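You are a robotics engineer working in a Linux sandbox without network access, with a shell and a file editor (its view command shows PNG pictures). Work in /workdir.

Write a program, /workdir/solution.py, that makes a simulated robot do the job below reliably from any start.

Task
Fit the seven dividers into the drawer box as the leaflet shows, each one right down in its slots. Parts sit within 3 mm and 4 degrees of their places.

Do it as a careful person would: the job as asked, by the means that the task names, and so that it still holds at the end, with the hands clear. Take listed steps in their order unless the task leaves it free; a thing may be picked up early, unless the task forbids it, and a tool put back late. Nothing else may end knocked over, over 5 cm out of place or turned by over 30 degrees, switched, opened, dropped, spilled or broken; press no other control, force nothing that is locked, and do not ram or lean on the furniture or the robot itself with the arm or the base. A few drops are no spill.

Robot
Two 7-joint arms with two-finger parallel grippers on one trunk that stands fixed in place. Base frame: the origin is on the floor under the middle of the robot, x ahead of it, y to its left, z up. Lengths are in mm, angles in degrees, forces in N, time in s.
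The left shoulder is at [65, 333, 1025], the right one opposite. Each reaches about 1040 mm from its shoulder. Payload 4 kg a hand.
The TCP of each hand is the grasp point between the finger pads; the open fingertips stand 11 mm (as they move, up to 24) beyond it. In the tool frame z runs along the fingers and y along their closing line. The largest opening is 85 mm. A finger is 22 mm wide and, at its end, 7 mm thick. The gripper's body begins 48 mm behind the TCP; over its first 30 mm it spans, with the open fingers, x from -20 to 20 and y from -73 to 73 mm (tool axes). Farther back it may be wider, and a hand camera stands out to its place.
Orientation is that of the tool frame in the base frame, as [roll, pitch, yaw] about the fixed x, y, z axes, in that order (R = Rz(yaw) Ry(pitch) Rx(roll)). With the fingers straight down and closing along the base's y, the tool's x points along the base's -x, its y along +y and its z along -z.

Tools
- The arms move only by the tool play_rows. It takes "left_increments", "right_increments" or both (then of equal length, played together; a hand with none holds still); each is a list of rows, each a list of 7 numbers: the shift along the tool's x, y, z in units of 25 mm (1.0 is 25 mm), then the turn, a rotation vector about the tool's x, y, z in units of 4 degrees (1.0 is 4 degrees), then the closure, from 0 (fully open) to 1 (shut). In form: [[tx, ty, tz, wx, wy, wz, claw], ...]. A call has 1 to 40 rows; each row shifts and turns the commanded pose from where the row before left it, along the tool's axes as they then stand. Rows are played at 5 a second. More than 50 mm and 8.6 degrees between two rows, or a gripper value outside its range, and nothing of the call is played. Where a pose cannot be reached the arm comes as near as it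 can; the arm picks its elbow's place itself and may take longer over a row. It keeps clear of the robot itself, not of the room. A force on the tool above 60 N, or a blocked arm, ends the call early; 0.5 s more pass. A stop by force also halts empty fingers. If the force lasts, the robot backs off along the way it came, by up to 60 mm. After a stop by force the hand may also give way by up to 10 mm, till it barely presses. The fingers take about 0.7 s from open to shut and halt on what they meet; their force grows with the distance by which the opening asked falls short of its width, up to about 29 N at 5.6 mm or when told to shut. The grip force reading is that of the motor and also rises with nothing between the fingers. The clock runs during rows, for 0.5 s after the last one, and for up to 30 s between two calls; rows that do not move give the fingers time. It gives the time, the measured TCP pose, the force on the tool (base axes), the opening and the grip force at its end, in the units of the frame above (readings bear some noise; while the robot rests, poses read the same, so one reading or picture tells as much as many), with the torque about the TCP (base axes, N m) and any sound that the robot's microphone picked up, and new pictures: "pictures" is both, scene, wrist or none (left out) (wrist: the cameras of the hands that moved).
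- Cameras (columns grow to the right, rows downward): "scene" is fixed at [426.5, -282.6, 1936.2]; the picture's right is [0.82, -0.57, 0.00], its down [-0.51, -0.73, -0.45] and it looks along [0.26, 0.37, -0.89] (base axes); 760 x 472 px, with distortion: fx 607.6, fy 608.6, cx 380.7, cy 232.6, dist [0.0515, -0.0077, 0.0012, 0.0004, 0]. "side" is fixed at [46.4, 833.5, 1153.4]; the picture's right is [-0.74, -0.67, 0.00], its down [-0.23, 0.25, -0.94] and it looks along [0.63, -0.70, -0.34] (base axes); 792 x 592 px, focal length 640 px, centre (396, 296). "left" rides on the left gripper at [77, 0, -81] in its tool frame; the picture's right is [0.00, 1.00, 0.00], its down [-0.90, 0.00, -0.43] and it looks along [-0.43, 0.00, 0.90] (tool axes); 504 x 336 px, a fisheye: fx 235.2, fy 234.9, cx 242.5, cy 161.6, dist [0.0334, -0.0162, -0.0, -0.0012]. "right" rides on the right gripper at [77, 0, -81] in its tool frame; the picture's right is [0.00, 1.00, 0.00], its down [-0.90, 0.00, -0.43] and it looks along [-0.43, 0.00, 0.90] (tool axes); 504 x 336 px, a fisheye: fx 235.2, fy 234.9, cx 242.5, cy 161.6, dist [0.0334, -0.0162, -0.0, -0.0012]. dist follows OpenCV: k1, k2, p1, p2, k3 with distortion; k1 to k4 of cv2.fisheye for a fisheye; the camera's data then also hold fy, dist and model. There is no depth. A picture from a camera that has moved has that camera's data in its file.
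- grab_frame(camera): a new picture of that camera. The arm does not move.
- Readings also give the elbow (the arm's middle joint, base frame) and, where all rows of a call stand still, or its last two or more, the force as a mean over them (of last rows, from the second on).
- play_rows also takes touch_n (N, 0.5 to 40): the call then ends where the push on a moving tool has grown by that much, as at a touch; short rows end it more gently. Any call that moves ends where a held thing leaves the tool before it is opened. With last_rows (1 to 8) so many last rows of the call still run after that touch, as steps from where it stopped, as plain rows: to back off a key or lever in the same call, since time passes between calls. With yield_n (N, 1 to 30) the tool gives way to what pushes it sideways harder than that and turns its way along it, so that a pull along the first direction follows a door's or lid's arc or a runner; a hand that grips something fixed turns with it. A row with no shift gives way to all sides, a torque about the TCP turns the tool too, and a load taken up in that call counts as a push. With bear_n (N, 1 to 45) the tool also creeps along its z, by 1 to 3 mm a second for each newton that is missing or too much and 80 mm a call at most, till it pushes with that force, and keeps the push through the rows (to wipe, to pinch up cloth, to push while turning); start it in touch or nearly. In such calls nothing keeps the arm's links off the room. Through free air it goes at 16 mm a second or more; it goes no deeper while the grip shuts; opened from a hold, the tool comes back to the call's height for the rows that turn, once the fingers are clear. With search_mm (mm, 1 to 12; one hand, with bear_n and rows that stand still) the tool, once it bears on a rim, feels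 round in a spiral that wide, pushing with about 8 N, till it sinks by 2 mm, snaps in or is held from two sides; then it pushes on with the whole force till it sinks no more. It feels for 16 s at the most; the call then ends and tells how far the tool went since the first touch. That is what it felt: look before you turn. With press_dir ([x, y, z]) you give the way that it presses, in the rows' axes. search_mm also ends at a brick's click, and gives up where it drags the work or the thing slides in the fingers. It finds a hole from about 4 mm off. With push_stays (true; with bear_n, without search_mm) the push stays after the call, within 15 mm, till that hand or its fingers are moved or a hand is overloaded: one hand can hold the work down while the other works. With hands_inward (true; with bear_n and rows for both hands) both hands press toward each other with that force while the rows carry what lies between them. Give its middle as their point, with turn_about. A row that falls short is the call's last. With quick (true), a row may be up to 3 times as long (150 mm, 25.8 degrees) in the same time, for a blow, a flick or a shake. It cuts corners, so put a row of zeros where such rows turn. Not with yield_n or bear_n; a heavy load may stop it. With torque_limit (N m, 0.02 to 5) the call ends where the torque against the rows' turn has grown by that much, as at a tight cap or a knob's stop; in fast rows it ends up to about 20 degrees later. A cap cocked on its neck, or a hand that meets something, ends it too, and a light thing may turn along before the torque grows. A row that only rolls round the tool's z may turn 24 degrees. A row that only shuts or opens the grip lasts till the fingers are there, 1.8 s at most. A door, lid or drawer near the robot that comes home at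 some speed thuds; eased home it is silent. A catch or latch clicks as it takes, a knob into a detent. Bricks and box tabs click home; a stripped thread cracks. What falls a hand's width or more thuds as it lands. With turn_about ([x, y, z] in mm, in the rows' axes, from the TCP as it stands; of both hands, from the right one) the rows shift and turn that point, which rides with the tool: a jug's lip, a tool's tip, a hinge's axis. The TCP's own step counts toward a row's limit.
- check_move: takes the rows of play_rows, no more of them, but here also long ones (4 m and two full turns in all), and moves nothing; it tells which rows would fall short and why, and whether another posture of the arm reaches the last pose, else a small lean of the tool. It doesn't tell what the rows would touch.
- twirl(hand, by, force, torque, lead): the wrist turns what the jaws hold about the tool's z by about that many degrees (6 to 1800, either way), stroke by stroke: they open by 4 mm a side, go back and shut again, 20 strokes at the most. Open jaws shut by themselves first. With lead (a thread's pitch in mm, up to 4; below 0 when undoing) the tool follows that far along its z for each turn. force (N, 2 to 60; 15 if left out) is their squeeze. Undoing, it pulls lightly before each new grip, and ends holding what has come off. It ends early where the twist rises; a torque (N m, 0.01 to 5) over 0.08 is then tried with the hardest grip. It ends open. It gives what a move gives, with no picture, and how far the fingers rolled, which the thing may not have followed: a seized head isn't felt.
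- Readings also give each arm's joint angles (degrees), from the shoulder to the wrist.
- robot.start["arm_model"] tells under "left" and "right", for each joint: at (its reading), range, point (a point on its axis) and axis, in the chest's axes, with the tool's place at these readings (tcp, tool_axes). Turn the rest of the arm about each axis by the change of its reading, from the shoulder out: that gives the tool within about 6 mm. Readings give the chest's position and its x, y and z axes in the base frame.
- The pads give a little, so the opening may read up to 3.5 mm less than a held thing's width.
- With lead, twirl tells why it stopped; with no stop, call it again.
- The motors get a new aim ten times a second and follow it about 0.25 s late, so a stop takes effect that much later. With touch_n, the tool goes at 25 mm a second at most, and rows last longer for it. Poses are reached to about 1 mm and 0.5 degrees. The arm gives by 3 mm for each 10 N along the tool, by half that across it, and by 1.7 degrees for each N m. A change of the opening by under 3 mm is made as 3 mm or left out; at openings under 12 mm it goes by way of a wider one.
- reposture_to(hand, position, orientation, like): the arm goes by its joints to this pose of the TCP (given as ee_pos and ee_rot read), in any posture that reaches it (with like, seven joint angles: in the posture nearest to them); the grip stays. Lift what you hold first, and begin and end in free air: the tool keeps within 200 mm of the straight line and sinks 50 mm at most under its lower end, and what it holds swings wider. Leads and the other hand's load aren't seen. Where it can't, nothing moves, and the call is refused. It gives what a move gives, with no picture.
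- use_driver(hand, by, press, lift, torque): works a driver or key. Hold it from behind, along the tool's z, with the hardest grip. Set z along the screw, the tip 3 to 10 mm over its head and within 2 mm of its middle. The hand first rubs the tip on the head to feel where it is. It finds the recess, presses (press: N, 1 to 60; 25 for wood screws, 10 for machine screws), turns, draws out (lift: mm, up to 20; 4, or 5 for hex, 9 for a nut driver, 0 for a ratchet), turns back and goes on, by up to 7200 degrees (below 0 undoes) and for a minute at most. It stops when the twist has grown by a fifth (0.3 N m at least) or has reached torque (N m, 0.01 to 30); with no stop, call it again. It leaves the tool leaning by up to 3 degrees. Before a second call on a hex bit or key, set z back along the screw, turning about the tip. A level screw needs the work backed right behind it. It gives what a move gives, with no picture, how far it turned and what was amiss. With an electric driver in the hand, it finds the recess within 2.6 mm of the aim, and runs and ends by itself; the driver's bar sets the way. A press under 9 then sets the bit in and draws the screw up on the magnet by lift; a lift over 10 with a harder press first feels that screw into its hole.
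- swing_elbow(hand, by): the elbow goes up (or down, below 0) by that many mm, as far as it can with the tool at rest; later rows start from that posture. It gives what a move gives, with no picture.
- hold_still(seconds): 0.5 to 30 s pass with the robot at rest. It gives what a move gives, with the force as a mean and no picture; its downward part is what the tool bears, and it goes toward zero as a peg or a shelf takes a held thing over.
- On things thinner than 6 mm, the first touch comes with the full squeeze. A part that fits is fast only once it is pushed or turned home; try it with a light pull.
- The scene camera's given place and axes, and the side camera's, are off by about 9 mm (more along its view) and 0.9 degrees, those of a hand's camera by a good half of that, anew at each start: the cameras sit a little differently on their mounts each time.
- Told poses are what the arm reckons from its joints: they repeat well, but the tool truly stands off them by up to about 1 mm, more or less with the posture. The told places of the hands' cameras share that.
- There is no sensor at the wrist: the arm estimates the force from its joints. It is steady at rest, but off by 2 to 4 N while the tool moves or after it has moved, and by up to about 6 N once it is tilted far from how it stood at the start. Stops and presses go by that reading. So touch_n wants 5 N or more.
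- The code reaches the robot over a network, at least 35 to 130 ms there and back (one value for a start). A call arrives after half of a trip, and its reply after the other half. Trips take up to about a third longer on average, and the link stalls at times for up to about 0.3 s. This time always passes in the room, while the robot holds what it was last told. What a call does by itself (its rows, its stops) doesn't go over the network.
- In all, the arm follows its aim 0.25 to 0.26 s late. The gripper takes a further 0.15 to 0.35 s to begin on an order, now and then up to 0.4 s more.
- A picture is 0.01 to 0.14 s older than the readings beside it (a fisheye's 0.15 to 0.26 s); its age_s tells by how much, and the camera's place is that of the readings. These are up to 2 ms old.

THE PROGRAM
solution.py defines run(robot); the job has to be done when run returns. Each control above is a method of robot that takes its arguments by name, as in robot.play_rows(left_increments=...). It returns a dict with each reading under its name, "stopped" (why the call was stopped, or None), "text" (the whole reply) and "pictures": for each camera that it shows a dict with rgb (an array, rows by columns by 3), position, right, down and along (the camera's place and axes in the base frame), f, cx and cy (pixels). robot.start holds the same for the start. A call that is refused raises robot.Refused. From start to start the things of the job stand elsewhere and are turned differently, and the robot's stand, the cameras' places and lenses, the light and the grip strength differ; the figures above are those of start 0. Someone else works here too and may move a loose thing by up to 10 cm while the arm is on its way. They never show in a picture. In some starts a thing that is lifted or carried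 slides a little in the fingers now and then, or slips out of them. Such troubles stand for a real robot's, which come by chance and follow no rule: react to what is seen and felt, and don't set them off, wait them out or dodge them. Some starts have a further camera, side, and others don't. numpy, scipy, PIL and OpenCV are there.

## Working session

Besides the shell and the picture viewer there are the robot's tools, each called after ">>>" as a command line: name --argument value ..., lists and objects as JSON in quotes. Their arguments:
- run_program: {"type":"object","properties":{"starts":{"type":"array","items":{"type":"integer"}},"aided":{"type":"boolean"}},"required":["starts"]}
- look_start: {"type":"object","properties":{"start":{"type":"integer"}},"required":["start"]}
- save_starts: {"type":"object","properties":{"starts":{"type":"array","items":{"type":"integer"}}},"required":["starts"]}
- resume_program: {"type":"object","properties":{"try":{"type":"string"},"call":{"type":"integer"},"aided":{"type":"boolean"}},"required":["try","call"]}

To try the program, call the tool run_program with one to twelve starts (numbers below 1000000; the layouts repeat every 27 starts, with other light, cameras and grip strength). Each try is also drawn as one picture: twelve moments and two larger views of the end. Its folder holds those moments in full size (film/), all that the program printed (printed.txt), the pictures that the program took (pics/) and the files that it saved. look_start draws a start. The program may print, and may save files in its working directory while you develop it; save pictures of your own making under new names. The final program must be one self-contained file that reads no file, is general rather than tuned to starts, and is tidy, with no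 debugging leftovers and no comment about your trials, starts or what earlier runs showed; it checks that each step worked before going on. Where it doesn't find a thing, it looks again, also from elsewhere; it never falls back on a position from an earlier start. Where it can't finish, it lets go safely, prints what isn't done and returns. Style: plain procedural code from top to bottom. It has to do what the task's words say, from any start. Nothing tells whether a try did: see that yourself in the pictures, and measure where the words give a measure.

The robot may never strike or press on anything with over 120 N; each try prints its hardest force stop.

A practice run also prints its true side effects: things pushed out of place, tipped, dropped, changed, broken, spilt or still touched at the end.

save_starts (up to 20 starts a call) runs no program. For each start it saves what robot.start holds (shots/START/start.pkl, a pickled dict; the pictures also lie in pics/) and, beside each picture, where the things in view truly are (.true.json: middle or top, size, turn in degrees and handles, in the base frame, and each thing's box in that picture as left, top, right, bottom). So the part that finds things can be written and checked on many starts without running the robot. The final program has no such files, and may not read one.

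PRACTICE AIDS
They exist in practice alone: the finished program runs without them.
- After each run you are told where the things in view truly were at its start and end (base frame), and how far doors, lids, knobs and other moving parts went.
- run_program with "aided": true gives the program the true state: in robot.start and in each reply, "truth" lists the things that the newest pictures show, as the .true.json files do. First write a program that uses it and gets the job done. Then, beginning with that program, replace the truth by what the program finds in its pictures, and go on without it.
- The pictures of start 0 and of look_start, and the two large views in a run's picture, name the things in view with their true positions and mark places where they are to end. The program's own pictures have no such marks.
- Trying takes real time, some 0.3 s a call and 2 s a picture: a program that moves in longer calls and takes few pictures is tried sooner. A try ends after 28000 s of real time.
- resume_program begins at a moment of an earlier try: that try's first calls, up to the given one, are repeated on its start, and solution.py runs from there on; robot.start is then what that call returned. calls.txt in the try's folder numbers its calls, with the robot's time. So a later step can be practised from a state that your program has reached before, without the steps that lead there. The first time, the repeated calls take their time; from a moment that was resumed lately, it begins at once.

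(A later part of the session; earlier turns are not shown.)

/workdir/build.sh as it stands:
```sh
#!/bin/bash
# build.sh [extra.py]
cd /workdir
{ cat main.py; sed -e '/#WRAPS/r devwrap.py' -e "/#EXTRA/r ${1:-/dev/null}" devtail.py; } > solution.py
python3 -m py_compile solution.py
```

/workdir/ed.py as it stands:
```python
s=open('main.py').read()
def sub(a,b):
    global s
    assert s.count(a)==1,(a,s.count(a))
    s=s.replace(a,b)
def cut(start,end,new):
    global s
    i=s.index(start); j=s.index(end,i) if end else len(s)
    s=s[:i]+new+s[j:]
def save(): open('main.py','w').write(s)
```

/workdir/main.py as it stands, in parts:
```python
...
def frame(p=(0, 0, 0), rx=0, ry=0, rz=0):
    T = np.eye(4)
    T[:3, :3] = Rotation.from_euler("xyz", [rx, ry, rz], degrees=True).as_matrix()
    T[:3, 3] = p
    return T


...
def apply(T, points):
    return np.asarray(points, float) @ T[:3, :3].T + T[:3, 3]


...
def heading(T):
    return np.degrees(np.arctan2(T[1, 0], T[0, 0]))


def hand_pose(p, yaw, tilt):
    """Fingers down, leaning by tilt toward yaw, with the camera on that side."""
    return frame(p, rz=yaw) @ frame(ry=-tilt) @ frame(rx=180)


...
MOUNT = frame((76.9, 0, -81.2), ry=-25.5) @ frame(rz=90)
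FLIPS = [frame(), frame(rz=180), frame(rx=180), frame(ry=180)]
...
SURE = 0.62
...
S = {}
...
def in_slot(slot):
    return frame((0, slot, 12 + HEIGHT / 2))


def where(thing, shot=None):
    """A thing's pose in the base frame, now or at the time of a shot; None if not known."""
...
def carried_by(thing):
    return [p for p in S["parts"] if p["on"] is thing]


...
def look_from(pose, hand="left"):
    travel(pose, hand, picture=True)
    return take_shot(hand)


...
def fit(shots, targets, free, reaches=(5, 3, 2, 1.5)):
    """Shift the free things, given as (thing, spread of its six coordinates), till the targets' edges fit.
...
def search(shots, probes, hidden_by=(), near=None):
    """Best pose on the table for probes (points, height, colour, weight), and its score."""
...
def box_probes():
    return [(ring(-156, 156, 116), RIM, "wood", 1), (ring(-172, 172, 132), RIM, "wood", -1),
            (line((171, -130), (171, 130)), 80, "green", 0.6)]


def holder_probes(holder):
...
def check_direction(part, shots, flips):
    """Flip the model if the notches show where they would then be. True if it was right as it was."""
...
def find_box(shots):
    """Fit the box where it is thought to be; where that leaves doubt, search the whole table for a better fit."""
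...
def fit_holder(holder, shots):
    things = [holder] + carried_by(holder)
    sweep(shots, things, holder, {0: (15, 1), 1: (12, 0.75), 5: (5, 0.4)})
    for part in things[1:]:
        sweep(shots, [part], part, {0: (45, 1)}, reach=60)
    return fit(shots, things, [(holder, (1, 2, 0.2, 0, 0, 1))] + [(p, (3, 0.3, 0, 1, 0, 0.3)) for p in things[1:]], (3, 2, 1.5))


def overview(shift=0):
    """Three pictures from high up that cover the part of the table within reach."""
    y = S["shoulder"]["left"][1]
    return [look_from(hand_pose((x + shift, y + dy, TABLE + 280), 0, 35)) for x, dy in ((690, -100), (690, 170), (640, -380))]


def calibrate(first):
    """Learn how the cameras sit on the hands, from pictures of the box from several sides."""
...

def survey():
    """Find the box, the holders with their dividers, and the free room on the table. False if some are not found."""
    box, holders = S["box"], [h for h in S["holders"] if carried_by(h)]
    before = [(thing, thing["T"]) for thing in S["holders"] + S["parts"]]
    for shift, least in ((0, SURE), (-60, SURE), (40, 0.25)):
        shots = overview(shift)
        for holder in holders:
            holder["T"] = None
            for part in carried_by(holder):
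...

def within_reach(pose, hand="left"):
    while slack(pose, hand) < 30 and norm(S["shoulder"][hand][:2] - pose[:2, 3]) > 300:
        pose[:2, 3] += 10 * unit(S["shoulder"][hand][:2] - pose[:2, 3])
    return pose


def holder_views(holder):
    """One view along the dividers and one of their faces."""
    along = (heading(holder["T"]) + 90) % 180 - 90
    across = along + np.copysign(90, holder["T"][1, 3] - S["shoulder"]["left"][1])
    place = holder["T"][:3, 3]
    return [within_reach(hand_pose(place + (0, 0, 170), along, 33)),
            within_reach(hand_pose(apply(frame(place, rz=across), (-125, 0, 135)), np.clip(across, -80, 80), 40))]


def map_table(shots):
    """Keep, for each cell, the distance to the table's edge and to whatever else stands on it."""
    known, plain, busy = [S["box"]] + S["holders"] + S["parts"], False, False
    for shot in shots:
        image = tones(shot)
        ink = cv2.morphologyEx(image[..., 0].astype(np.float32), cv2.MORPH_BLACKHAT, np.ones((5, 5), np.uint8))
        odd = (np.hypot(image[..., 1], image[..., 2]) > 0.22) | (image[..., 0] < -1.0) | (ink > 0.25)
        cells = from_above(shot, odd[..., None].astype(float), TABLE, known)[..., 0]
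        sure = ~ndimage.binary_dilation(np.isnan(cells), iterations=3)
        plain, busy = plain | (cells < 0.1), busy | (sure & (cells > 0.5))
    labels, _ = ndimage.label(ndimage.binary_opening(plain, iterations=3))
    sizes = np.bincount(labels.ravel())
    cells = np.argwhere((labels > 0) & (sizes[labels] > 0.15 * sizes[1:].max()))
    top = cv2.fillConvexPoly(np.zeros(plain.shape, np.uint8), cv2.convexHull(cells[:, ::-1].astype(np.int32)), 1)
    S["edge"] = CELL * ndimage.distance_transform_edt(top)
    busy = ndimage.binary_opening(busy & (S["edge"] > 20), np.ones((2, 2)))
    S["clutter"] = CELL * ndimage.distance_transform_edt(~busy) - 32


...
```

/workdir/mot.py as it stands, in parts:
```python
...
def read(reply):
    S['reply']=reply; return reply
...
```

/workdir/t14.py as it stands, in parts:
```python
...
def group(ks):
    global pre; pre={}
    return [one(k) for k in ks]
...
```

>>> run_program --starts '[1,2,5,10,14,18,23,25]' --aided true

```text
start 1: the program ran to its end; ended at 1206 s after 484 calls; force stops 0; side effects: none; picture: runs/023_start1/film.png
truly, at the start (base frame, mm): drawer box middle [710.0, 261.0, 760.0], turned -93.0 degrees; dark long divider middle [757.0, 505.0, 755.0], turned 8.0 degrees; light long divider middle [751.0, 547.0, 755.0], turned 8.0 degrees; cross divider middle [708.0, -6.0, 755.0], turned -5.0 degrees; cross divider middle [701.0, -90.0, 755.0], turned -5.0 degrees; bridge divider middle [745.0, 588.0, 755.0], turned 8.0 degrees; dark short divider middle [698.0, -131.0, 755.0], turned -5.0 degrees; light short divider middle [705.0, -48.0, 755.0], turned -5.0 degrees; narrow divider holder middle [751.0, 547.0, 733.0], turned -82.0 degrees; wide divider holder middle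 [703.0, -69.0, 733.0], turned -95.0 degrees
truly, at the end (base frame, mm): drawer box middle [710.0, 261.0, 760.0], turned -93.0 degrees; dark long divider middle [666.0, 284.0, 749.0], turned -93.0 degrees; light long divider middle [741.0, 280.0, 749.0], turned -93.0 degrees; cross divider middle [708.0, 237.0, 749.0], turned -3.0 degrees; cross divider middle [715.0, 357.0, 749.0], turned -3.0 degrees; bridge divider middle [711.0, 397.0, 749.0], turned -3.0 degrees; dark short divider middle [634.0, 186.0, 749.0], turned -4.0 degrees; light short divider middle [777.0, 293.0, 749.0], turned -3.0 degrees; narrow divider holder middle [751.0, 547.0, 733.0], turned -82.0 degrees
All seven dividers are down in their slots.

start 2: the program ran to its end; ended at 733 s after 315 calls; force stops 0; side effects: none; picture: runs/023_start2/film.png
truly, at the start (base frame, mm): drawer box middle [757.0, 239.0, 760.0], turned -79.0 degrees; dark long divider middle [751.0, 508.0, 755.0], turned 15.0 degrees; light long divider middle [740.0, 549.0, 755.0], turned 15.0 degrees; cross divider middle [679.0, -20.0, 755.0], turned -7.0 degrees; cross divider middle [669.0, -103.0, 755.0], turned -7.0 degrees; bridge divider middle [730.0, 589.0, 755.0], turned 15.0 degrees; dark short divider middle [664.0, -145.0, 755.0], turned -7.0 degrees; light short divider middle [674.0, -61.0, 755.0], turned -7.0 degrees
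truly, at the end (base frame, mm): drawer box middle [757.0, 239.0, 760.0], turned -79.0 degrees; dark long divider middle [709.0, 250.0, 749.0], turned -79.0 degrees; light long divider middle [783.0, 265.0, 749.0], turned -79.0 degrees; cross divider middle [739.0, 333.0, 749.0], turned 11.0 degrees; cross divider middle [762.0, 215.0, 749.0], turned 11.0 degrees; bridge divider middle [724.0, 371.0, 750.0], turned 11.0 degrees; dark short divider middle [702.0, 147.0, 749.0], turned 11.0 degrees; light short divider middle [814.0, 286.0, 749.0], turned 11.0 degrees; narrow divider holder middle [740.0, 549.0, 733.0], turned -75.0 degrees
All seven dividers are down in their slots.

start 5: the program ran to its end; ended at 736 s after 305 calls; force stops 0; side effects: none; picture: runs/023_start5/film.png
truly, at the start (base frame, mm): drawer box middle [728.0, 232.0, 760.0], turned -97.0 degrees; dark long divider middle [754.0, 526.0, 755.0], turned 20.0 degrees; light long divider middle [740.0, 565.0, 755.0], turned 20.0 degrees; cross divider middle [713.0, -33.0, 755.0], turned 3.0 degrees; cross divider middle [718.0, -117.0, 755.0], turned 3.0 degrees; bridge divider middle [726.0, 605.0, 755.0], turned 20.0 degrees; dark short divider middle [721.0, -159.0, 755.0], turned 3.0 degrees; light short divider middle [716.0, -75.0, 755.0], turned 3.0 degrees
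truly, at the end (base frame, mm): drawer box middle [712.0, 229.0, 760.0], turned -89.0 degrees; dark long divider middle [666.0, 249.0, 749.0], turned -89.0 degrees; light long divider middle [742.0, 250.0, 749.0], turned -89.0 degrees; cross divider middle [710.0, 325.0, 749.0], turned 1.0 degrees; cross divider middle [713.0, 205.0, 749.0], turned 1.0 degrees; bridge divider middle [702.0, 365.0, 749.0], turned 1.0 degrees; dark short divider middle [641.0, 148.0, 749.0], turned 1.0 degrees; light short divider middle [776.0, 266.0, 749.0], turned 1.0 degrees; narrow divider holder middle [740.0, 565.0, 733.0], turned -71.0 degrees
truly, parts that move: pizza box left back ear turns from 90 (shut) to 0 (open) degrees: 0 at the start, 0 to 0 on the way, 0 at the end; pizza box left side turns from 90 (shut) to 0 (open) degrees: 0 at the start, 0 to 0 on the way, 0 at the end; pizza box left front ear turns from 90 (shut) to 0 (open) degrees: -0 at the start, -0 to -0 on the way, -0 at the end
All seven dividers are down in their slots.

start 10: the program ran to its end; ended at 776 s after 349 calls; force stops 0; side effects: none; picture: runs/023_start10/film.png
truly, at the start (base frame, mm): drawer box middle [685.0, 261.0, 760.0], turned -91.0 degrees; dark long divider middle [714.0, 514.0, 755.0], turned 1.0 degrees; light long divider middle [714.0, 556.0, 755.0], turned 1.0 degrees; cross divider middle [679.0, 0.0, 755.0], turned 18.0 degrees; cross divider middle [704.0, -80.0, 755.0], turned 18.0 degrees; bridge divider middle [713.0, 598.0, 755.0], turned 1.0 degrees; dark short divider middle [717.0, -120.0, 755.0], turned 18.0 degrees; light short divider middle [691.0, -40.0, 755.0], turned 18.0 degrees; narrow divider holder middle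 [714.0, 556.0, 733.0], turned -89.0 degrees; wide divider holder middle [698.0, -60.0, 733.0], turned -72.0 degrees
truly, at the end (base frame, mm): drawer box middle [685.0, 261.0, 760.0], turned -91.0 degrees; dark long divider middle [641.0, 283.0, 749.0], turned -91.0 degrees; light long divider middle [715.0, 281.0, 749.0], turned -91.0 degrees; cross divider middle [687.0, 357.0, 749.0], turned -1.0 degrees; cross divider middle [684.0, 237.0, 749.0], turned -1.0 degrees; bridge divider middle [681.0, 397.0, 749.0], turned -1.0 degrees; dark short divider middle [611.0, 183.0, 749.0], turned -2.0 degrees; light short divider middle [751.0, 295.0, 749.0], turned -1.0 degrees; narrow divider holder middle [714.0, 556.0, 733.0], turned -89.0 degrees
All seven dividers are down in their slots.

start 14: the program ran to its end; ended at 724 s after 329 calls; force stops 0; side effects: none; picture: runs/023_start14/film.png
truly, at the start (base frame, mm): drawer box middle [759.0, 245.0, 760.0], turned -111.0 degrees; dark long divider middle [760.0, 519.0, 755.0], turned 13.0 degrees; light long divider middle [750.0, 560.0, 755.0], turned 13.0 degrees; cross divider middle [675.0, -35.0, 755.0], turned -4.0 degrees; cross divider middle [669.0, -118.0, 755.0], turned -4.0 degrees; bridge divider middle [740.0, 601.0, 755.0], turned 13.0 degrees; dark short divider middle [666.0, -160.0, 755.0], turned -4.0 degrees; light short divider middle [672.0, -77.0, 755.0], turned -4.0 degrees; wide divider holder middle [671.0, -97.0, 733.0], turned -94.0 degrees
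truly, at the end (base frame, mm): drawer box middle [718.0, 239.0, 760.0], turned -88.0 degrees; dark long divider middle [673.0, 259.0, 749.0], turned -88.0 degrees; light long divider middle [748.0, 262.0, 749.0], turned -88.0 degrees; cross divider middle [715.0, 335.0, 749.0], turned 2.0 degrees; cross divider middle [719.0, 215.0, 749.0], turned 2.0 degrees; bridge divider middle [706.0, 375.0, 750.0], turned 2.0 degrees; dark short divider middle [649.0, 157.0, 749.0], turned 2.0 degrees; light short divider middle [782.0, 278.0, 749.0], turned 2.0 degrees; narrow divider holder middle [750.0, 560.0, 733.0], turned -77.0 degrees
All seven dividers are down in their slots.

start 18: the program ran to its end; ended at 635 s after 280 calls; force stops 0; side effects: none; picture: runs/023_start18/film.png
truly, at the start (base frame, mm): drawer box middle [716.0, 229.0, 760.0], turned -89.0 degrees; dark long divider middle [745.0, 494.0, 755.0], turned -4.0 degrees; light long divider middle [748.0, 536.0, 755.0], turned -4.0 degrees; cross divider middle [751.0, -15.0, 755.0], turned -18.0 degrees; cross divider middle [725.0, -95.0, 755.0], turned -18.0 degrees; bridge divider middle [751.0, 578.0, 755.0], turned -4.0 degrees; dark short divider middle [712.0, -135.0, 755.0], turned -18.0 degrees; light short divider middle [738.0, -55.0, 755.0], turned -18.0 degrees
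truly, at the end (base frame, mm): drawer box middle [717.0, 230.0, 760.0], turned -89.0 degrees; dark long divider middle [672.0, 250.0, 749.0], turned -89.0 degrees; light long divider middle [747.0, 251.0, 749.0], turned -89.0 degrees; cross divider middle [717.0, 325.0, 750.0], turned 1.0 degrees; cross divider middle [718.0, 206.0, 749.0], turned 1.0 degrees; bridge divider middle [709.0, 366.0, 749.0], turned 1.0 degrees; dark short divider middle [646.0, 150.0, 749.0], turned 1.0 degrees; light short divider middle [782.0, 267.0, 749.0], turned 1.0 degrees; narrow divider holder middle [748.0, 537.0, 733.0], turned -94.0 degrees
truly, parts that move: pizza box inner wall turns from 90 (shut) to 0 (open) degrees: 0 at the start, 0 to 0 on the way, 0 at the end
All seven dividers are down in their slots.

start 23: the program ran to its end; ended at 747 s after 325 calls; force stops 0; side effects: none; picture: runs/023_start23/film.png
truly, at the start (base frame, mm): drawer box middle [698.0, 226.0, 760.0], turned -98.0 degrees; dark long divider middle [718.0, 518.0, 755.0], turned 1.0 degrees; light long divider middle [718.0, 560.0, 755.0], turned 1.0 degrees; cross divider middle [743.0, -19.0, 755.0], turned -1.0 degrees; cross divider middle [742.0, -103.0, 755.0], turned -1.0 degrees; bridge divider middle [717.0, 602.0, 755.0], turned 1.0 degrees; dark short divider middle [741.0, -145.0, 755.0], turned -1.0 degrees; light short divider middle [742.0, -61.0, 755.0], turned -1.0 degrees; wide divider holder middle [742.0, -82.0, 733.0], turned -91.0 degrees; narrow divider holder middle [718.0, 560.0, 733.0], turned -89.0 degrees
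truly, at the end (base frame, mm): drawer box middle [698.0, 226.0, 760.0], turned -98.0 degrees; dark long divider middle [656.0, 253.0, 749.0], turned -98.0 degrees; light long divider middle [731.0, 243.0, 749.0], turned -98.0 degrees; cross divider middle [711.0, 321.0, 749.0], turned -8.0 degrees; cross divider middle [695.0, 202.0, 749.0], turned -8.0 degrees; bridge divider middle [709.0, 362.0, 749.0], turned -8.0 degrees; dark short divider middle [616.0, 157.0, 749.0], turned -8.0 degrees; light short divider middle [767.0, 253.0, 749.0], turned -8.0 degrees; narrow divider holder middle [718.0, 560.0, 733.0], turned -89.0 degrees
All seven dividers are down in their slots.

start 25: the program ran to its end; ended at 770 s after 342 calls; force stops 0; side effects: none; picture: runs/023_start25/film.png
truly, at the start (base frame, mm): drawer box middle [678.0, 234.0, 760.0], turned 90.0 degrees; dark long divider middle [740.0, 532.0, 755.0], turned -10.0 degrees; light long divider middle [748.0, 574.0, 755.0], turned -10.0 degrees; cross divider middle [684.0, -10.0, 755.0], turned -9.0 degrees; cross divider middle [672.0, -93.0, 755.0], turned -9.0 degrees; bridge divider middle [755.0, 615.0, 755.0], turned -10.0 degrees; dark short divider middle [665.0, -134.0, 755.0], turned -9.0 degrees; light short divider middle [678.0, -51.0, 755.0], turned -9.0 degrees; wide divider holder middle [675.0, -72.0, 733.0], turned -99.0 degrees
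truly, at the end (base frame, mm): drawer box middle [658.0, 258.0, 760.0], turned -112.0 degrees; dark long divider middle [624.0, 294.0, 749.0], turned -112.0 degrees; light long divider middle [694.0, 266.0, 749.0], turned -112.0 degrees; cross divider middle [694.0, 347.0, 749.0], turned -22.0 degrees; cross divider middle [649.0, 235.0, 749.0], turned -22.0 degrees; bridge divider middle [702.0, 387.0, 749.0], turned -22.0 degrees; dark short divider middle [561.0, 211.0, 750.0], turned -22.0 degrees; light short divider middle [732.0, 267.0, 749.0], turned -22.0 degrees; narrow divider holder middle [748.0, 574.0, 733.0], turned -100.0 degrees
All seven dividers are down in their slots.
```

```bash
cd /workdir && cp main.py v/main_023.py && python3 lg2.py 023 | sed -E 's/[0-9]+:sight False [0-9.]+ \[[^]]*\]/sF/g' | cut -c1-700; cat start0/pics/000_scene.true.json 2>/dev/null | head -5; ls
```

```text
start1 [1, 1, 1, 1, 1, 1, 1] survey 
  102 INJ ('pick',2) [690.6   6.   -7.6] 105:pick False [ -7.4  -0.4 -24.8] [ 43.  49.  31.  82. -30.  32 153:survey  False 157:pick False [ -5.1  -0.5 -25. ] [ 42.  48.  30.  83. -27.  31 hunt[701,-90,756,-1,0,-5] hunt[702,-90,755,0,0,-5] up:left 207:pick False [ -3.8  -0.6 -25. ] [ 53.  56.  43.  72. -37.  41 255:survey  False 259:pick False [ -4.9   0.4 -25.1] [ 55.  57.  45.  73. -39.  41 hunt[708,-6,755,0,0,-5] up:left 329:pick False [ -4.4  -0.1 -25.2] [ 51.  56.  45.  76. -42.  40 survey 
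  347 INJ ('insert',5) [663.4 310.6 -85.5] sF sF sF sF sF sF 378:put_back True survey 461:seated False 0.87 [6.9 6.5] hunt[633,185,750,0,0,-4]
start10 [1, 1, 1, 1, 1, 1, 1] survey 
  163 INJ ('insert',4) [625.7 281.9 -79.4] sF sF sF sF sF sF 196:put_back True survey 
  240 INJ ('box_at_pick',5) [652.4 329.6 -79.8] sF sF sF sF sF sF 277:put_back True survey
start14 [1, 1, 1, 1, 1, 1, 1] survey drag[717,260,-88] 
  199 INJ ('after_holder',5) [640.8 -75.6  -2.8] 203:pick False [ -2.8   0.1 -25.2] [ 59.  55.  40.  74. -26.  39 survey 
  247 INJ ('insert',6) [ 678.6  222.3 -102. ] sF sF sF sF sF sF 279:put_back True survey
start18 [1, 1, 1, 1, 1, 1, 1] survey 
  105 INJ ('after_holder',2) [ 705.6 -108.4  -28. ] 109:pick False [-28.    0.5 -25. ] [ 42.  58.  27.  60. -32.  43 survey 
  232 INJ ('pick',6) [780.9 -98.1 -15.5] 235:pick False [-15.7  -0.1 -35. ] [ 54.  70.  47.  44. -38.  44 survey
start2 [1, 1, 1, 1, 1, -1, 1, 1] survey 
  99 INJ ('seated',1) [774.7 224.4 -65.1] 101:seated False 0.97 [0. 0.] hunt[707,250,750,0,0,-79] hunt[707,250,750,0,0,-79] 
  215 INJ ('after_sight',5) [736.1 295.1 -88.5] 218:touch sF sF sF sF sF 240:touch 243:put_back True survey
start23 [1, 1, 1, 1, 1, 1, 1] survey 
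  76 INJ ('insert',1) [ 687.5  279.3 -110.3] sF sF sF sF sF sF 109:put_back True survey 
  275 INJ ('after_holder',6) [ 766.8 -130.2  -14.4] 279:pick False [-14.2   0.1 -35.1] [ 55.  73.  50.  37. -37.  48 survey
start25 [1, 1, 1, 1, 1, 1, 1] survey drag[666,278,-112] 
  159 INJ ('pick',3) [716.8 -17.8 -10.5] 162:pick False [-10.4  -0.3 -24.9] [ 38.  54.  10.  65.   2.  38 survey 
  233 INJ ('box_at_pick',5) [ 669.8  244.2 -124.5] sF sF sF sF sF sF 270:put_back True survey 326:touch
start5 [1, 1, 1, 1, 1, 1, 1] survey drag[711,248,-90] 
  75 INJ ('seated',0) [720.8 176.4 -93.1] 77:seated False 0.92 [-0. -0.] hunt[741,248,750,0,0,-89] hunt[740,248,750,0,0,-89] 
  191 INJ ('after_holder',4) [717.5 522.7  12.4] 195:pick False [ 12.3   0.9 -25. ] [ -5.  49.  30.  82. -46.  35 survey 219:touch
__pycache__
build.sh
cal.pkl
dbg.py
devtail.py
devwrap.py
dump.py
e1.py
e2.py
e3.py
ed.py
exp_head.py
kin.py
lg.sh
lg2.py
lib.py
lost.py
main.py
mont.py
mot.py
pics
rep.py
runs
shots
solution.py
start0
t1.py
t10.py
t11.py
t12.py
t13.py
t14.py
t15.py
t16.py
t17.py
t18.py
t19.py
t2.py
t20.py
t3.py
t4.py
t5.py
t6.py
t7.py
t8.py
t9.py
v
vis.py
x_data.py
x_drop.py
x_move.py
x_t.py
```

```bash
cd /workdir && grep -v "truth" runs/023_start1/log.txt | awk -F'|' '($1>100 && $1<160)||($1>450 && $1<470)' | cut -c1-260; grep -v "truth" runs/022_start1/log.txt | awk -F'|' '($1>100 && $1<125)' | cut -c1-200
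```

```text
102|261| reposture  True right [ 420. -480. 1000.] [-10.   5.  33. 117. -32.  51.  81.]
102|261| INJECTED shove ('pick', 2) [690.6   6.   -7.6]
104|267|   fit#30 holder 0.48 first cross 0.10 second cros 0.86 light short 0.08 dark short  0.86 | [-0.2  0.5  0.1  0.   0.  -0. ] [-0.   0.1  0.  -0.3  0.   0. ] [ 1.4  0.1  0.   0.8  0.  -0. ] [ 0.  0.  0. -0.  0.  0.] [ 0.3 -0.1  0.   0.3 -0.   0. ]
105|269| pick first cross divider False [ -7.4  -0.4 -24.8] [ 43.  49.  31.  82. -30.  32.   4.]
112|284|   fit#31 box 0.96 | [ 0.3  0.2  0.1  0.   0.  -0.1]
112|284| find_box  True
112|284| search  (array([700., -68.,  -6.]), 0.7)
116|295|   fit#32 holder 0.90 first cross 0.96 second cros 0.92 light short 0.83 dark short  0.99 | [-0.3 -0.3 -0.1  0.   0.   0.2] [-0.6  0.1  0.  -0.2  0.  -0. ] [-0.3 -0.2  0.  -0.6  0.   0. ] [-0.3 -0.   0.  -0.4  0.  -0. ] [-0.1  0.   0.  -0.5  0.   0. ]
116|295| check_direction first cross divider True
116|295| check_direction second cross divider True
116|295| check_direction light short divider True
116|295| check_direction dark short divider True
116|295| search  (array([ 740.,  628., -174.]), 0.65)
121|311|   fit#33 holder 0.15 bridge divi 0.98 | [-0.2  0.  -0.   0.   0.   0.2] [ 0.1  0.1  0.  -0.5  0.  -0. ]
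121|311| check_direction bridge divider True
128|329|   fit#34 box 0.97 | [-0.2  0.3 -0.2  0.   0.   0. ]
128|329| find_box  True
128|329| search  (array([704., -68.,  -6.]), 0.71)
132|340|   fit#35 holder 0.86 first cross 0.97 second cros 0.90 light short 0.87 dark short  0.95 | [ 0.3  0.2 -0.1  0.   0.  -0.2] [-0.4 -0.   0.  -0.1  0.  -0. ] [-0.1 -0.3  0.  -0.6  0.   0. ] [-0.3 -0.   0.  -0.2  0.  -0. ] [-0.  -0.   0.  -0.4  0.   0. ]
132|340| check_direction first cross divider True
132|340| check_direction second cross divider True
132|340| check_direction light short divider True
132|340| check_direction dark short divider True
132|340| search  (array([ 736.,  628., -171.]), 0.65)
137|356|   fit#36 holder 0.17 bridge divi 0.99 | [-0.2 -0.1 -0.   0.   0.   0.1] [ 0.3  0.1  0.  -0.4  0.   0. ]
137|356| check_direction bridge divider True
144|374|   fit#37 box 0.95 | [ 0.1 -0.1 -0.1  0.   0.   0. ]
144|374| find_box  True
144|374| search  (array([704., -68.,  -6.]), 0.64)
148|385|   fit#38 holder 0.88 first cross 0.97 second cros 0.91 light short 0.82 dark short  0.99 | [ 0.3 -0.1 -0.   0.   0.   0.2] [-0.4 -0.   0.  -0.1  0.  -0.1] [-0.2 -0.3  0.  -0.6  0.   0. ] [-0.3 -0.2  0.  -0.5  0.  -0.1] [ 0.  -0.   0.  -0.3  0.   0. ]
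148|385| check_direction first cross divider True
148|385| check_direction second cross divider True
148|385| check_direction light short divider True
148|385| check_direction dark short divider True
148|385| search  (array([ 740.,  628., -174.]), 0.63)
153|401|   fit#39 holder 0.14 bridge divi 0.96 | [ 0.5 -0.1 -0.   0.   0.   0.1] [-0.   0.   0.  -0.2  0.   0. ]
153|401| check_direction bridge divider True
153|401| survey  False
156|409|   fit#40 holder 0.52 first cross 0.09 second cros 0.82 light short 0.44 dark short  0.84 | [ 0.2 -0.4  0.   0.   0.   0.1] [-0. -0.  0.  0.  0.  0.] [ 1.4  0.2  0.  -0.5 -0.   0. ] [-0.  -0.1  0.   0.3 -0.  -0. ] [-0.1  0.1  0.  -0.1 -0.   0.1]
157|411| pick first cross divider False [ -5.1  -0.5 -25. ] [ 42.  48.  30.  83. -27.  31.   0.]
455|1121|   fit#148 box 0.93 | [ 0.1  0.   0.   0.  -0.   0.1]
455|1121|   fit#149 box 0.93 | [-0.7 -0.2 -1.4 -0.2 -0.  -0. ]
455|1121|   fit#150 dark short  0.87 | [ 0.2 -0.2 -0.   0.1  0.3 -0.2]
461|1137| seated dark short divider False 0.87 [6.9 6.5]
465|1146| reposture  True right [ 420. -480. 1000.] [-29.   5.  12. 117. -30.  50.  78.]
468|1150|   fit#151 box 0.98 | [ 0.1 -0.   0.1 -0.   0.   0.1]
468|1150| find_box  True
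104|264| reposture  True right [ 420. -480. 1000.] [ -9.   5.  33. 117. -32.  51.  81.]
104|264| INJECTED shove ('pick', 2) [690.8   5.9  -7.4]
106|271|   fit#30 holder 0.45 first cross 0.26 second cros 0.81 light short 0.07 dark short  0.85 | [-0.2  0.6  0.1  0.   0.  -0.3] [-0.   0.   0.  -0.2  0.   0. ] [-1.   0.1 -0.   0.6  0.  -0. ] [ 0.
107|272| pick first cross divider False [ -7.4  -0.  -24.8] [ 44.  49.  32.  82. -31.  32.   5.]
114|288|   fit#31 box 0.97 | [ 0.1  0.2 -0.1  0.  -0.   0. ]
114|288| find_box  True
114|288| search  (array([704., -68.,  -6.]), 0.7)
118|299|   fit#32 holder 0.83 first cross 0.95 second cros 0.88 light short 0.83 dark short  0.98 | [ 0.5 -0.1 -0.1  0.   0.  -0.1] [-0.5  0.   0.  -0.3  0.  -0.1] [-0.3 -0.3  0.  -0.9  0.   0. ] [-0.
118|299| check_direction first cross divider True
118|299| check_direction second cross divider True
118|299| check_direction light short divider True
118|299| check_direction dark short divider True
118|299| search  (array([752., 544.,   9.]), 0.65)
123|314|   fit#33 holder 0.87 bridge divi 0.98 | [ 0.5  0.2 -0.1  0.   0.  -0.1] [-0.2  0.2  0.   0.8  0.   0.1]
123|314| check_direction bridge divider True
123|314| map_table  True
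123|314| survey  True
```

```bash
cd /workdir && grep -v "truth" runs/023_start1/log.txt | awk -F'|' '($1>425 && $1<485)' | cut -c1-200; ls runs/023_start1 | head -20
```

```text
427|1067|   fit#136 box 0.89 | [-0.2  0.2 -0.1 -0.   0.  -0. ]
427|1067|   fit#137 box 0.95 | [-0.6 -0.5 -1.5 -0.2 -0.   0. ]
427|1067|   fit#138 box 0.92 dark short  0.87 | [-0.   0.  -0.1  0.   0.   0. ] [ 0.  -0.4 -0.7 -0.1  0.   0. ] [ 0.5 -0.1 -0.3 -0.  -0.3 -0. ]
427|1067| sight dark short divider True 0.87 [ -0.9   0.4 105.7  -0.2  -0.2   0.1]
430|1074| settle  [-0.1 -0.2 53.2  0.1  0.1 -0.2]
433|1076|   fit#139 box 0.82 | [-0.1  0.1  0.   0.   0.  -0. ]
433|1076|   fit#140 box 0.95 | [-0.7 -0.3 -1.7 -0.2 -0.   0. ]
433|1076|   fit#141 box 0.89 dark short  0.91 | [ 0.  -0.  -0.1  0.   0.   0. ] [-0.  -0.3 -0.8 -0.1 -0.   0. ] [-0.  -0.  -0.7 -0.   0.3 -0.2]
433|1076| sight dark short divider True 0.91 [ 0.1 -0.5 37.7  0.1  0.4 -0.4]
434|1082| insert dark short divider True
439|1088|   fit#142 box 0.96 | [-0.2  0.1  0.   0.  -0.   0. ]
439|1088|   fit#143 box 0.93 | [-0.5 -0.2 -1.4 -0.2 -0.  -0. ]
439|1088|   fit#144 dark short  0.85 | [ 0.1 -0.1 -0.1  0.  -0.4 -0.1]
447|1105|   fit#145 box 0.93 | [ 0.  -0.1 -0.1 -0.  -0.  -0.1]
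447|1105|   fit#146 box 0.94 | [-0.8 -0.3 -1.4 -0.2 -0.   0. ]
447|1105|   fit#147 dark short  0.81 | [ 0.1 -0.3  0.1  0.1 -0.2 -0.1]
455|1121|   fit#148 box 0.93 | [ 0.1  0.   0.   0.  -0.   0.1]
455|1121|   fit#149 box 0.93 | [-0.7 -0.2 -1.4 -0.2 -0.  -0. ]
455|1121|   fit#150 dark short  0.87 | [ 0.2 -0.2 -0.   0.1  0.3 -0.2]
461|1137| seated dark short divider False 0.87 [6.9 6.5]
465|1146| reposture  True right [ 420. -480. 1000.] [-29.   5.  12. 117. -30.  50.  78.]
468|1150|   fit#151 box 0.98 | [ 0.1 -0.   0.1 -0.   0.   0.1]
468|1150| find_box  True
475|1168| reposture  True left [622. 186. 895.] [ 17.  38.   2.  83.   2.  50. -17.]
478|1175|   fit#152 box 0.93 holder 0.94 holder 0.94 | [ 0.   0.2  0.   0.   0.  -0. ] [-0.6 -0.8 -0.   0.   0.  -0. ] [-0.8 -1.1  0.   0.   0.   0. ]
478|1175|   fit#153 dark short  0.81 | [ 1.5 -0.6  0.7 -1.3 -6.9  1.3]
478|1175|   fit#154 dark short  0.67 | [ 1.  -0.1 -0.5 -2.5 -1.9 -0.2]
478|1175|   fit#155 dark short  0.64 | [ 1.  -0.1  0.2 -0.3  1.5  0.6]
478|1175|   fit#156 dark short  0.69 | [-0.4  0.2  1.3  0.4  4.4 -0.2]
478|1175|   fit#157 dark short  0.95 | [-0.1 -1.6 -0.7 -3.2  1.9 -0.5]
478|1175|   fit#158 dark short  0.87 | [ 0.3 -0.5 -0.1 -1.  -2.6 -1.4]
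478|1175|   fit#159 dark short  0.95 | [ 0.4 -0.  -0.6 -0.6 -0.1 -0.5]
478|1175| hunt dark short divider True 0.95 [632.8 185.4 749.7] [-0.5 -0.5 -3.9]
478|1175| locate dark short divider True
478|1175| retrieve dark short divider True
482|1197|   fit#160 box 0.98 | [-0.3 -0.2  0.2  0.  -0.  -0. ]
482|1197| find_box  True
482|1197|   fit#161 light long  0.91 dark long d 0.97 first cross 1.00 second cros 1.00 bridge divi 0.99 light short 0.98 dark short  0.97 | [-0.3 -0.3  0.5 -0.5 -0.  -0.1] [-0.  -0.2  0.1 -0.6  0.  -
482|1197| inspect  0.3/0.91 -0.3/0.97 -1.2/1.00 -0.1/1.00 -0.8/0.99 -0.7/0.98 1.5/0.97
484|1206| reposture  True left [ 420.  480. 1000.] [-31.   5.   9. 117. -30.  49.  78.]
484|1206| end cpu 157
calls.txt
film
film.png
fit001.jpg
fit002.jpg
fit003.jpg
fit004.jpg
fit005.jpg
fit006.jpg
fit007.jpg
fit008.jpg
fit009.jpg
fit010.jpg
fit011.jpg
fit012.jpg
fit013.jpg
fit014.jpg
fit015.jpg
fit016.jpg
fit017.jpg
```

View /workdir/runs/023_start1/fit150.jpg

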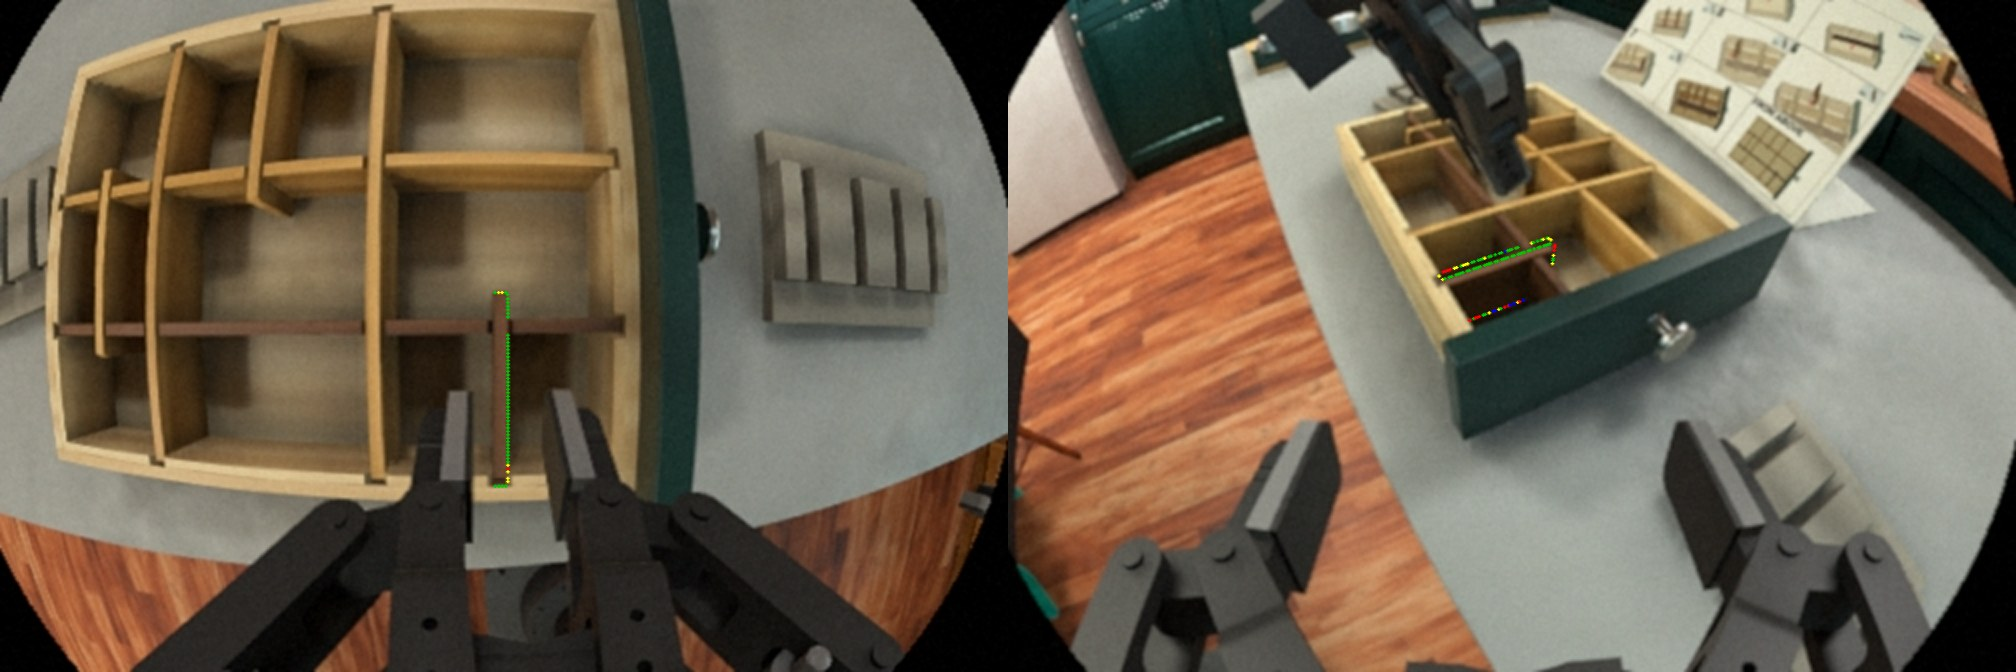

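```bash
cd /workdir && cat > e4.py <<'EOF'
from ed import *
cut('def survey():','def within_reach(','''def find_holder(holder, shots, least):
    """Search the table for the holder, then measure it and its dividers from close by."""
    parts = carried_by(holder)
    before, holder["T"] = [(thing, thing["T"]) for thing in [holder] + parts], None
    pose = search(shots, holder_probes(holder), [t for t in [S["box"]] + S["parts"] if where(t) is not None])[0]
    close = [look_from(view) for view in holder_views(pose)]
    # With few dividers left, the holder may as well stand on their other side.
    for turn in (frame(), frame((0, 2 * np.mean([part["slot"] for part in parts]), 0), rz=180)):
        holder["T"] = pose @ turn
        for part in parts:
            part["T"] = in_slot(part["slot"])
        if fit_holder(holder, close) and holder["agree"] > 0.4 and all(part["agree"] > least for part in parts):
            for part in parts:
                check_direction(part, close[1:], FLIPS[:2])
            return True
    for thing, pose in before:
        thing["T"] = pose
    return False


def survey():
    """Find the box, the holders with their dividers, and the free room on the table. False if some are not found."""
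    box, sought = S["box"], sorted(filter(carried_by, S["holders"]), key=lambda h: -sum(p["length"] for p in carried_by(h)))
    for shift, least in ((0, SURE), (-60, SURE), (40, 0.25)):
        shots = overview(shift)
        if not S["calibrated"]:
            S["eye"]["left"]["T"] = S["eye"]["right"]["T"] = MOUNT
            box["T"] = search(shots, box_probes())[0]
            fit(shots, [box], [(box, (15, 15, 0.3, 0.03, 0.03, 3))], (10, 8, 5, 3))
            S["calibrated"] = calibrate(shots[0])
        if S["calibrated"] and find_box(shots):
            sought = [holder for holder in sought if not find_holder(holder, shots, least)]
            if not sought:
                map_table(shots)
                S["surveyed"] = True
                return True
    return False


''')
cut('def holder_views(holder):','def map_table(','''def holder_views(pose):
    """One view along the dividers and one of their faces."""
    along, place = (heading(pose) + 90) % 180 - 90, pose[:3, 3]
    across = along + np.copysign(90, place[1] - S["shoulder"]["left"][1])
    return [within_reach(hand_pose(place + (0, 0, 170), along, 33)),
            within_reach(hand_pose(apply(frame(place, rz=across), (-125, 0, 135)), np.clip(across, -80, 80), 40))]


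''')
save()
EOF
python3 e4.py && cat > t21.py <<'EOF'
import re,glob,numpy as np
v=[]
for d in sorted(glob.glob('runs/0[12][0-9]_start*')):
    if int(d[5:8])<17: continue
    try: L=[l for l in open(d+'/log.txt').read().split('\n') if 'truth' not in l]
    except: continue
    for i,l in enumerate(L[:-1]):
        m=re.search(r'fit#\d+ holder (\d\.\d+) ([^|]*)\|',l)
        if m and 'check_direction' in L[i+1]:
            v.append((float(m.group(1)),min(map(float,re.findall(r'\d\.\d+',m.group(2)))),d[5:],l.split('|')[0]))
print(len(v),sorted(v)[:22]); print(sorted(v,key=lambda a:a[1])[:12])
EOF
python3 t21.py
```

```text
198 [(0.12, 0.07, '017_start15', '68'), (0.12, 0.97, '023_start1', '239'), (0.14, 0.96, '023_start1', '153'), (0.15, 0.97, '021_start1', '190'), (0.15, 0.98, '023_start1', '121'), (0.17, 0.09, '017_start10', '67'), (0.17, 0.99, '023_start1', '137'), (0.2, 0.05, '017_start10', '71'), (0.22, 0.05, '017_start10', '93'), (0.24, 0.03, '017_start15', '79'), (0.25, 0.03, '017_start10', '78'), (0.25, 0.03, '017_start10', '89'), (0.25, 0.04, '017_start10', '82'), (0.27, 0.11, '017_start15', '90'), (0.35, 0.14, '017_start15', '94'), (0.36, 0.15, '017_start15', '72'), (0.38, 0.14, '017_start15', '83'), (0.63, 0.96, '022_start16', '287'), (0.75, 0.97, '022_start20', '138'), (0.76, 0.91, '021_start13', '144'), (0.78, 0.76, '017_start15', '16'), (0.79, 0.98, '022_start20', '231')]
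[(0.25, 0.03, '017_start10', '78'), (0.25, 0.03, '017_start10', '89'), (0.24, 0.03, '017_start15', '79'), (0.25, 0.04, '017_start10', '82'), (0.2, 0.05, '017_start10', '71'), (0.22, 0.05, '017_start10', '93'), (0.12, 0.07, '017_start15', '68'), (0.17, 0.09, '017_start10', '67'), (0.84, 0.09, '021_start1', '201'), (0.86, 0.09, '023_start1', '234'), (0.27, 0.11, '017_start15', '90'), (0.87, 0.11, '021_start1', '185')]
```

```bash
cd /workdir && ./build.sh && (python3 -m pyflakes main.py 2>/dev/null || echo "no pyflakes") && python3 - <<'EOF'
import ast,re
src=open('/workdir/main.py').read(); t=ast.parse(src)
names=[n.name for n in t.body if isinstance(n,ast.FunctionDef)]+[x.id for n in t.body if isinstance(n,ast.Assign) for tt in n.targets for x in ast.walk(tt) if isinstance(x,ast.Name)]
for n in names:
    if len(re.findall(r'\b'+n+r'\b',src))<2: print('unused',n)
for f in t.body:
    if isinstance(f,ast.FunctionDef):
        st={x.id for x in ast.walk(f) if isinstance(x,ast.Name) and isinstance(x.ctx,ast.Store)}|{a.arg for a in f.args.args}
        ld={x.id for x in ast.walk(f) if isinstance(x,ast.Name) and isinstance(x.ctx,ast.Load)}
        if st-ld-{'_'}: print(f.name,st-ld)
        sh=st&set(names)
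        if sh: print('shadows',f.name,sh)
print(max(map(len,src.split('\n'))), sum(len(l)>130 for l in src.split('\n')))
EOF
```

```text
no pyflakes
unused run
shadows move {'twisted'}
shadows sweep {'spans'}
shadows check_direction {'heights'}
141 14
```

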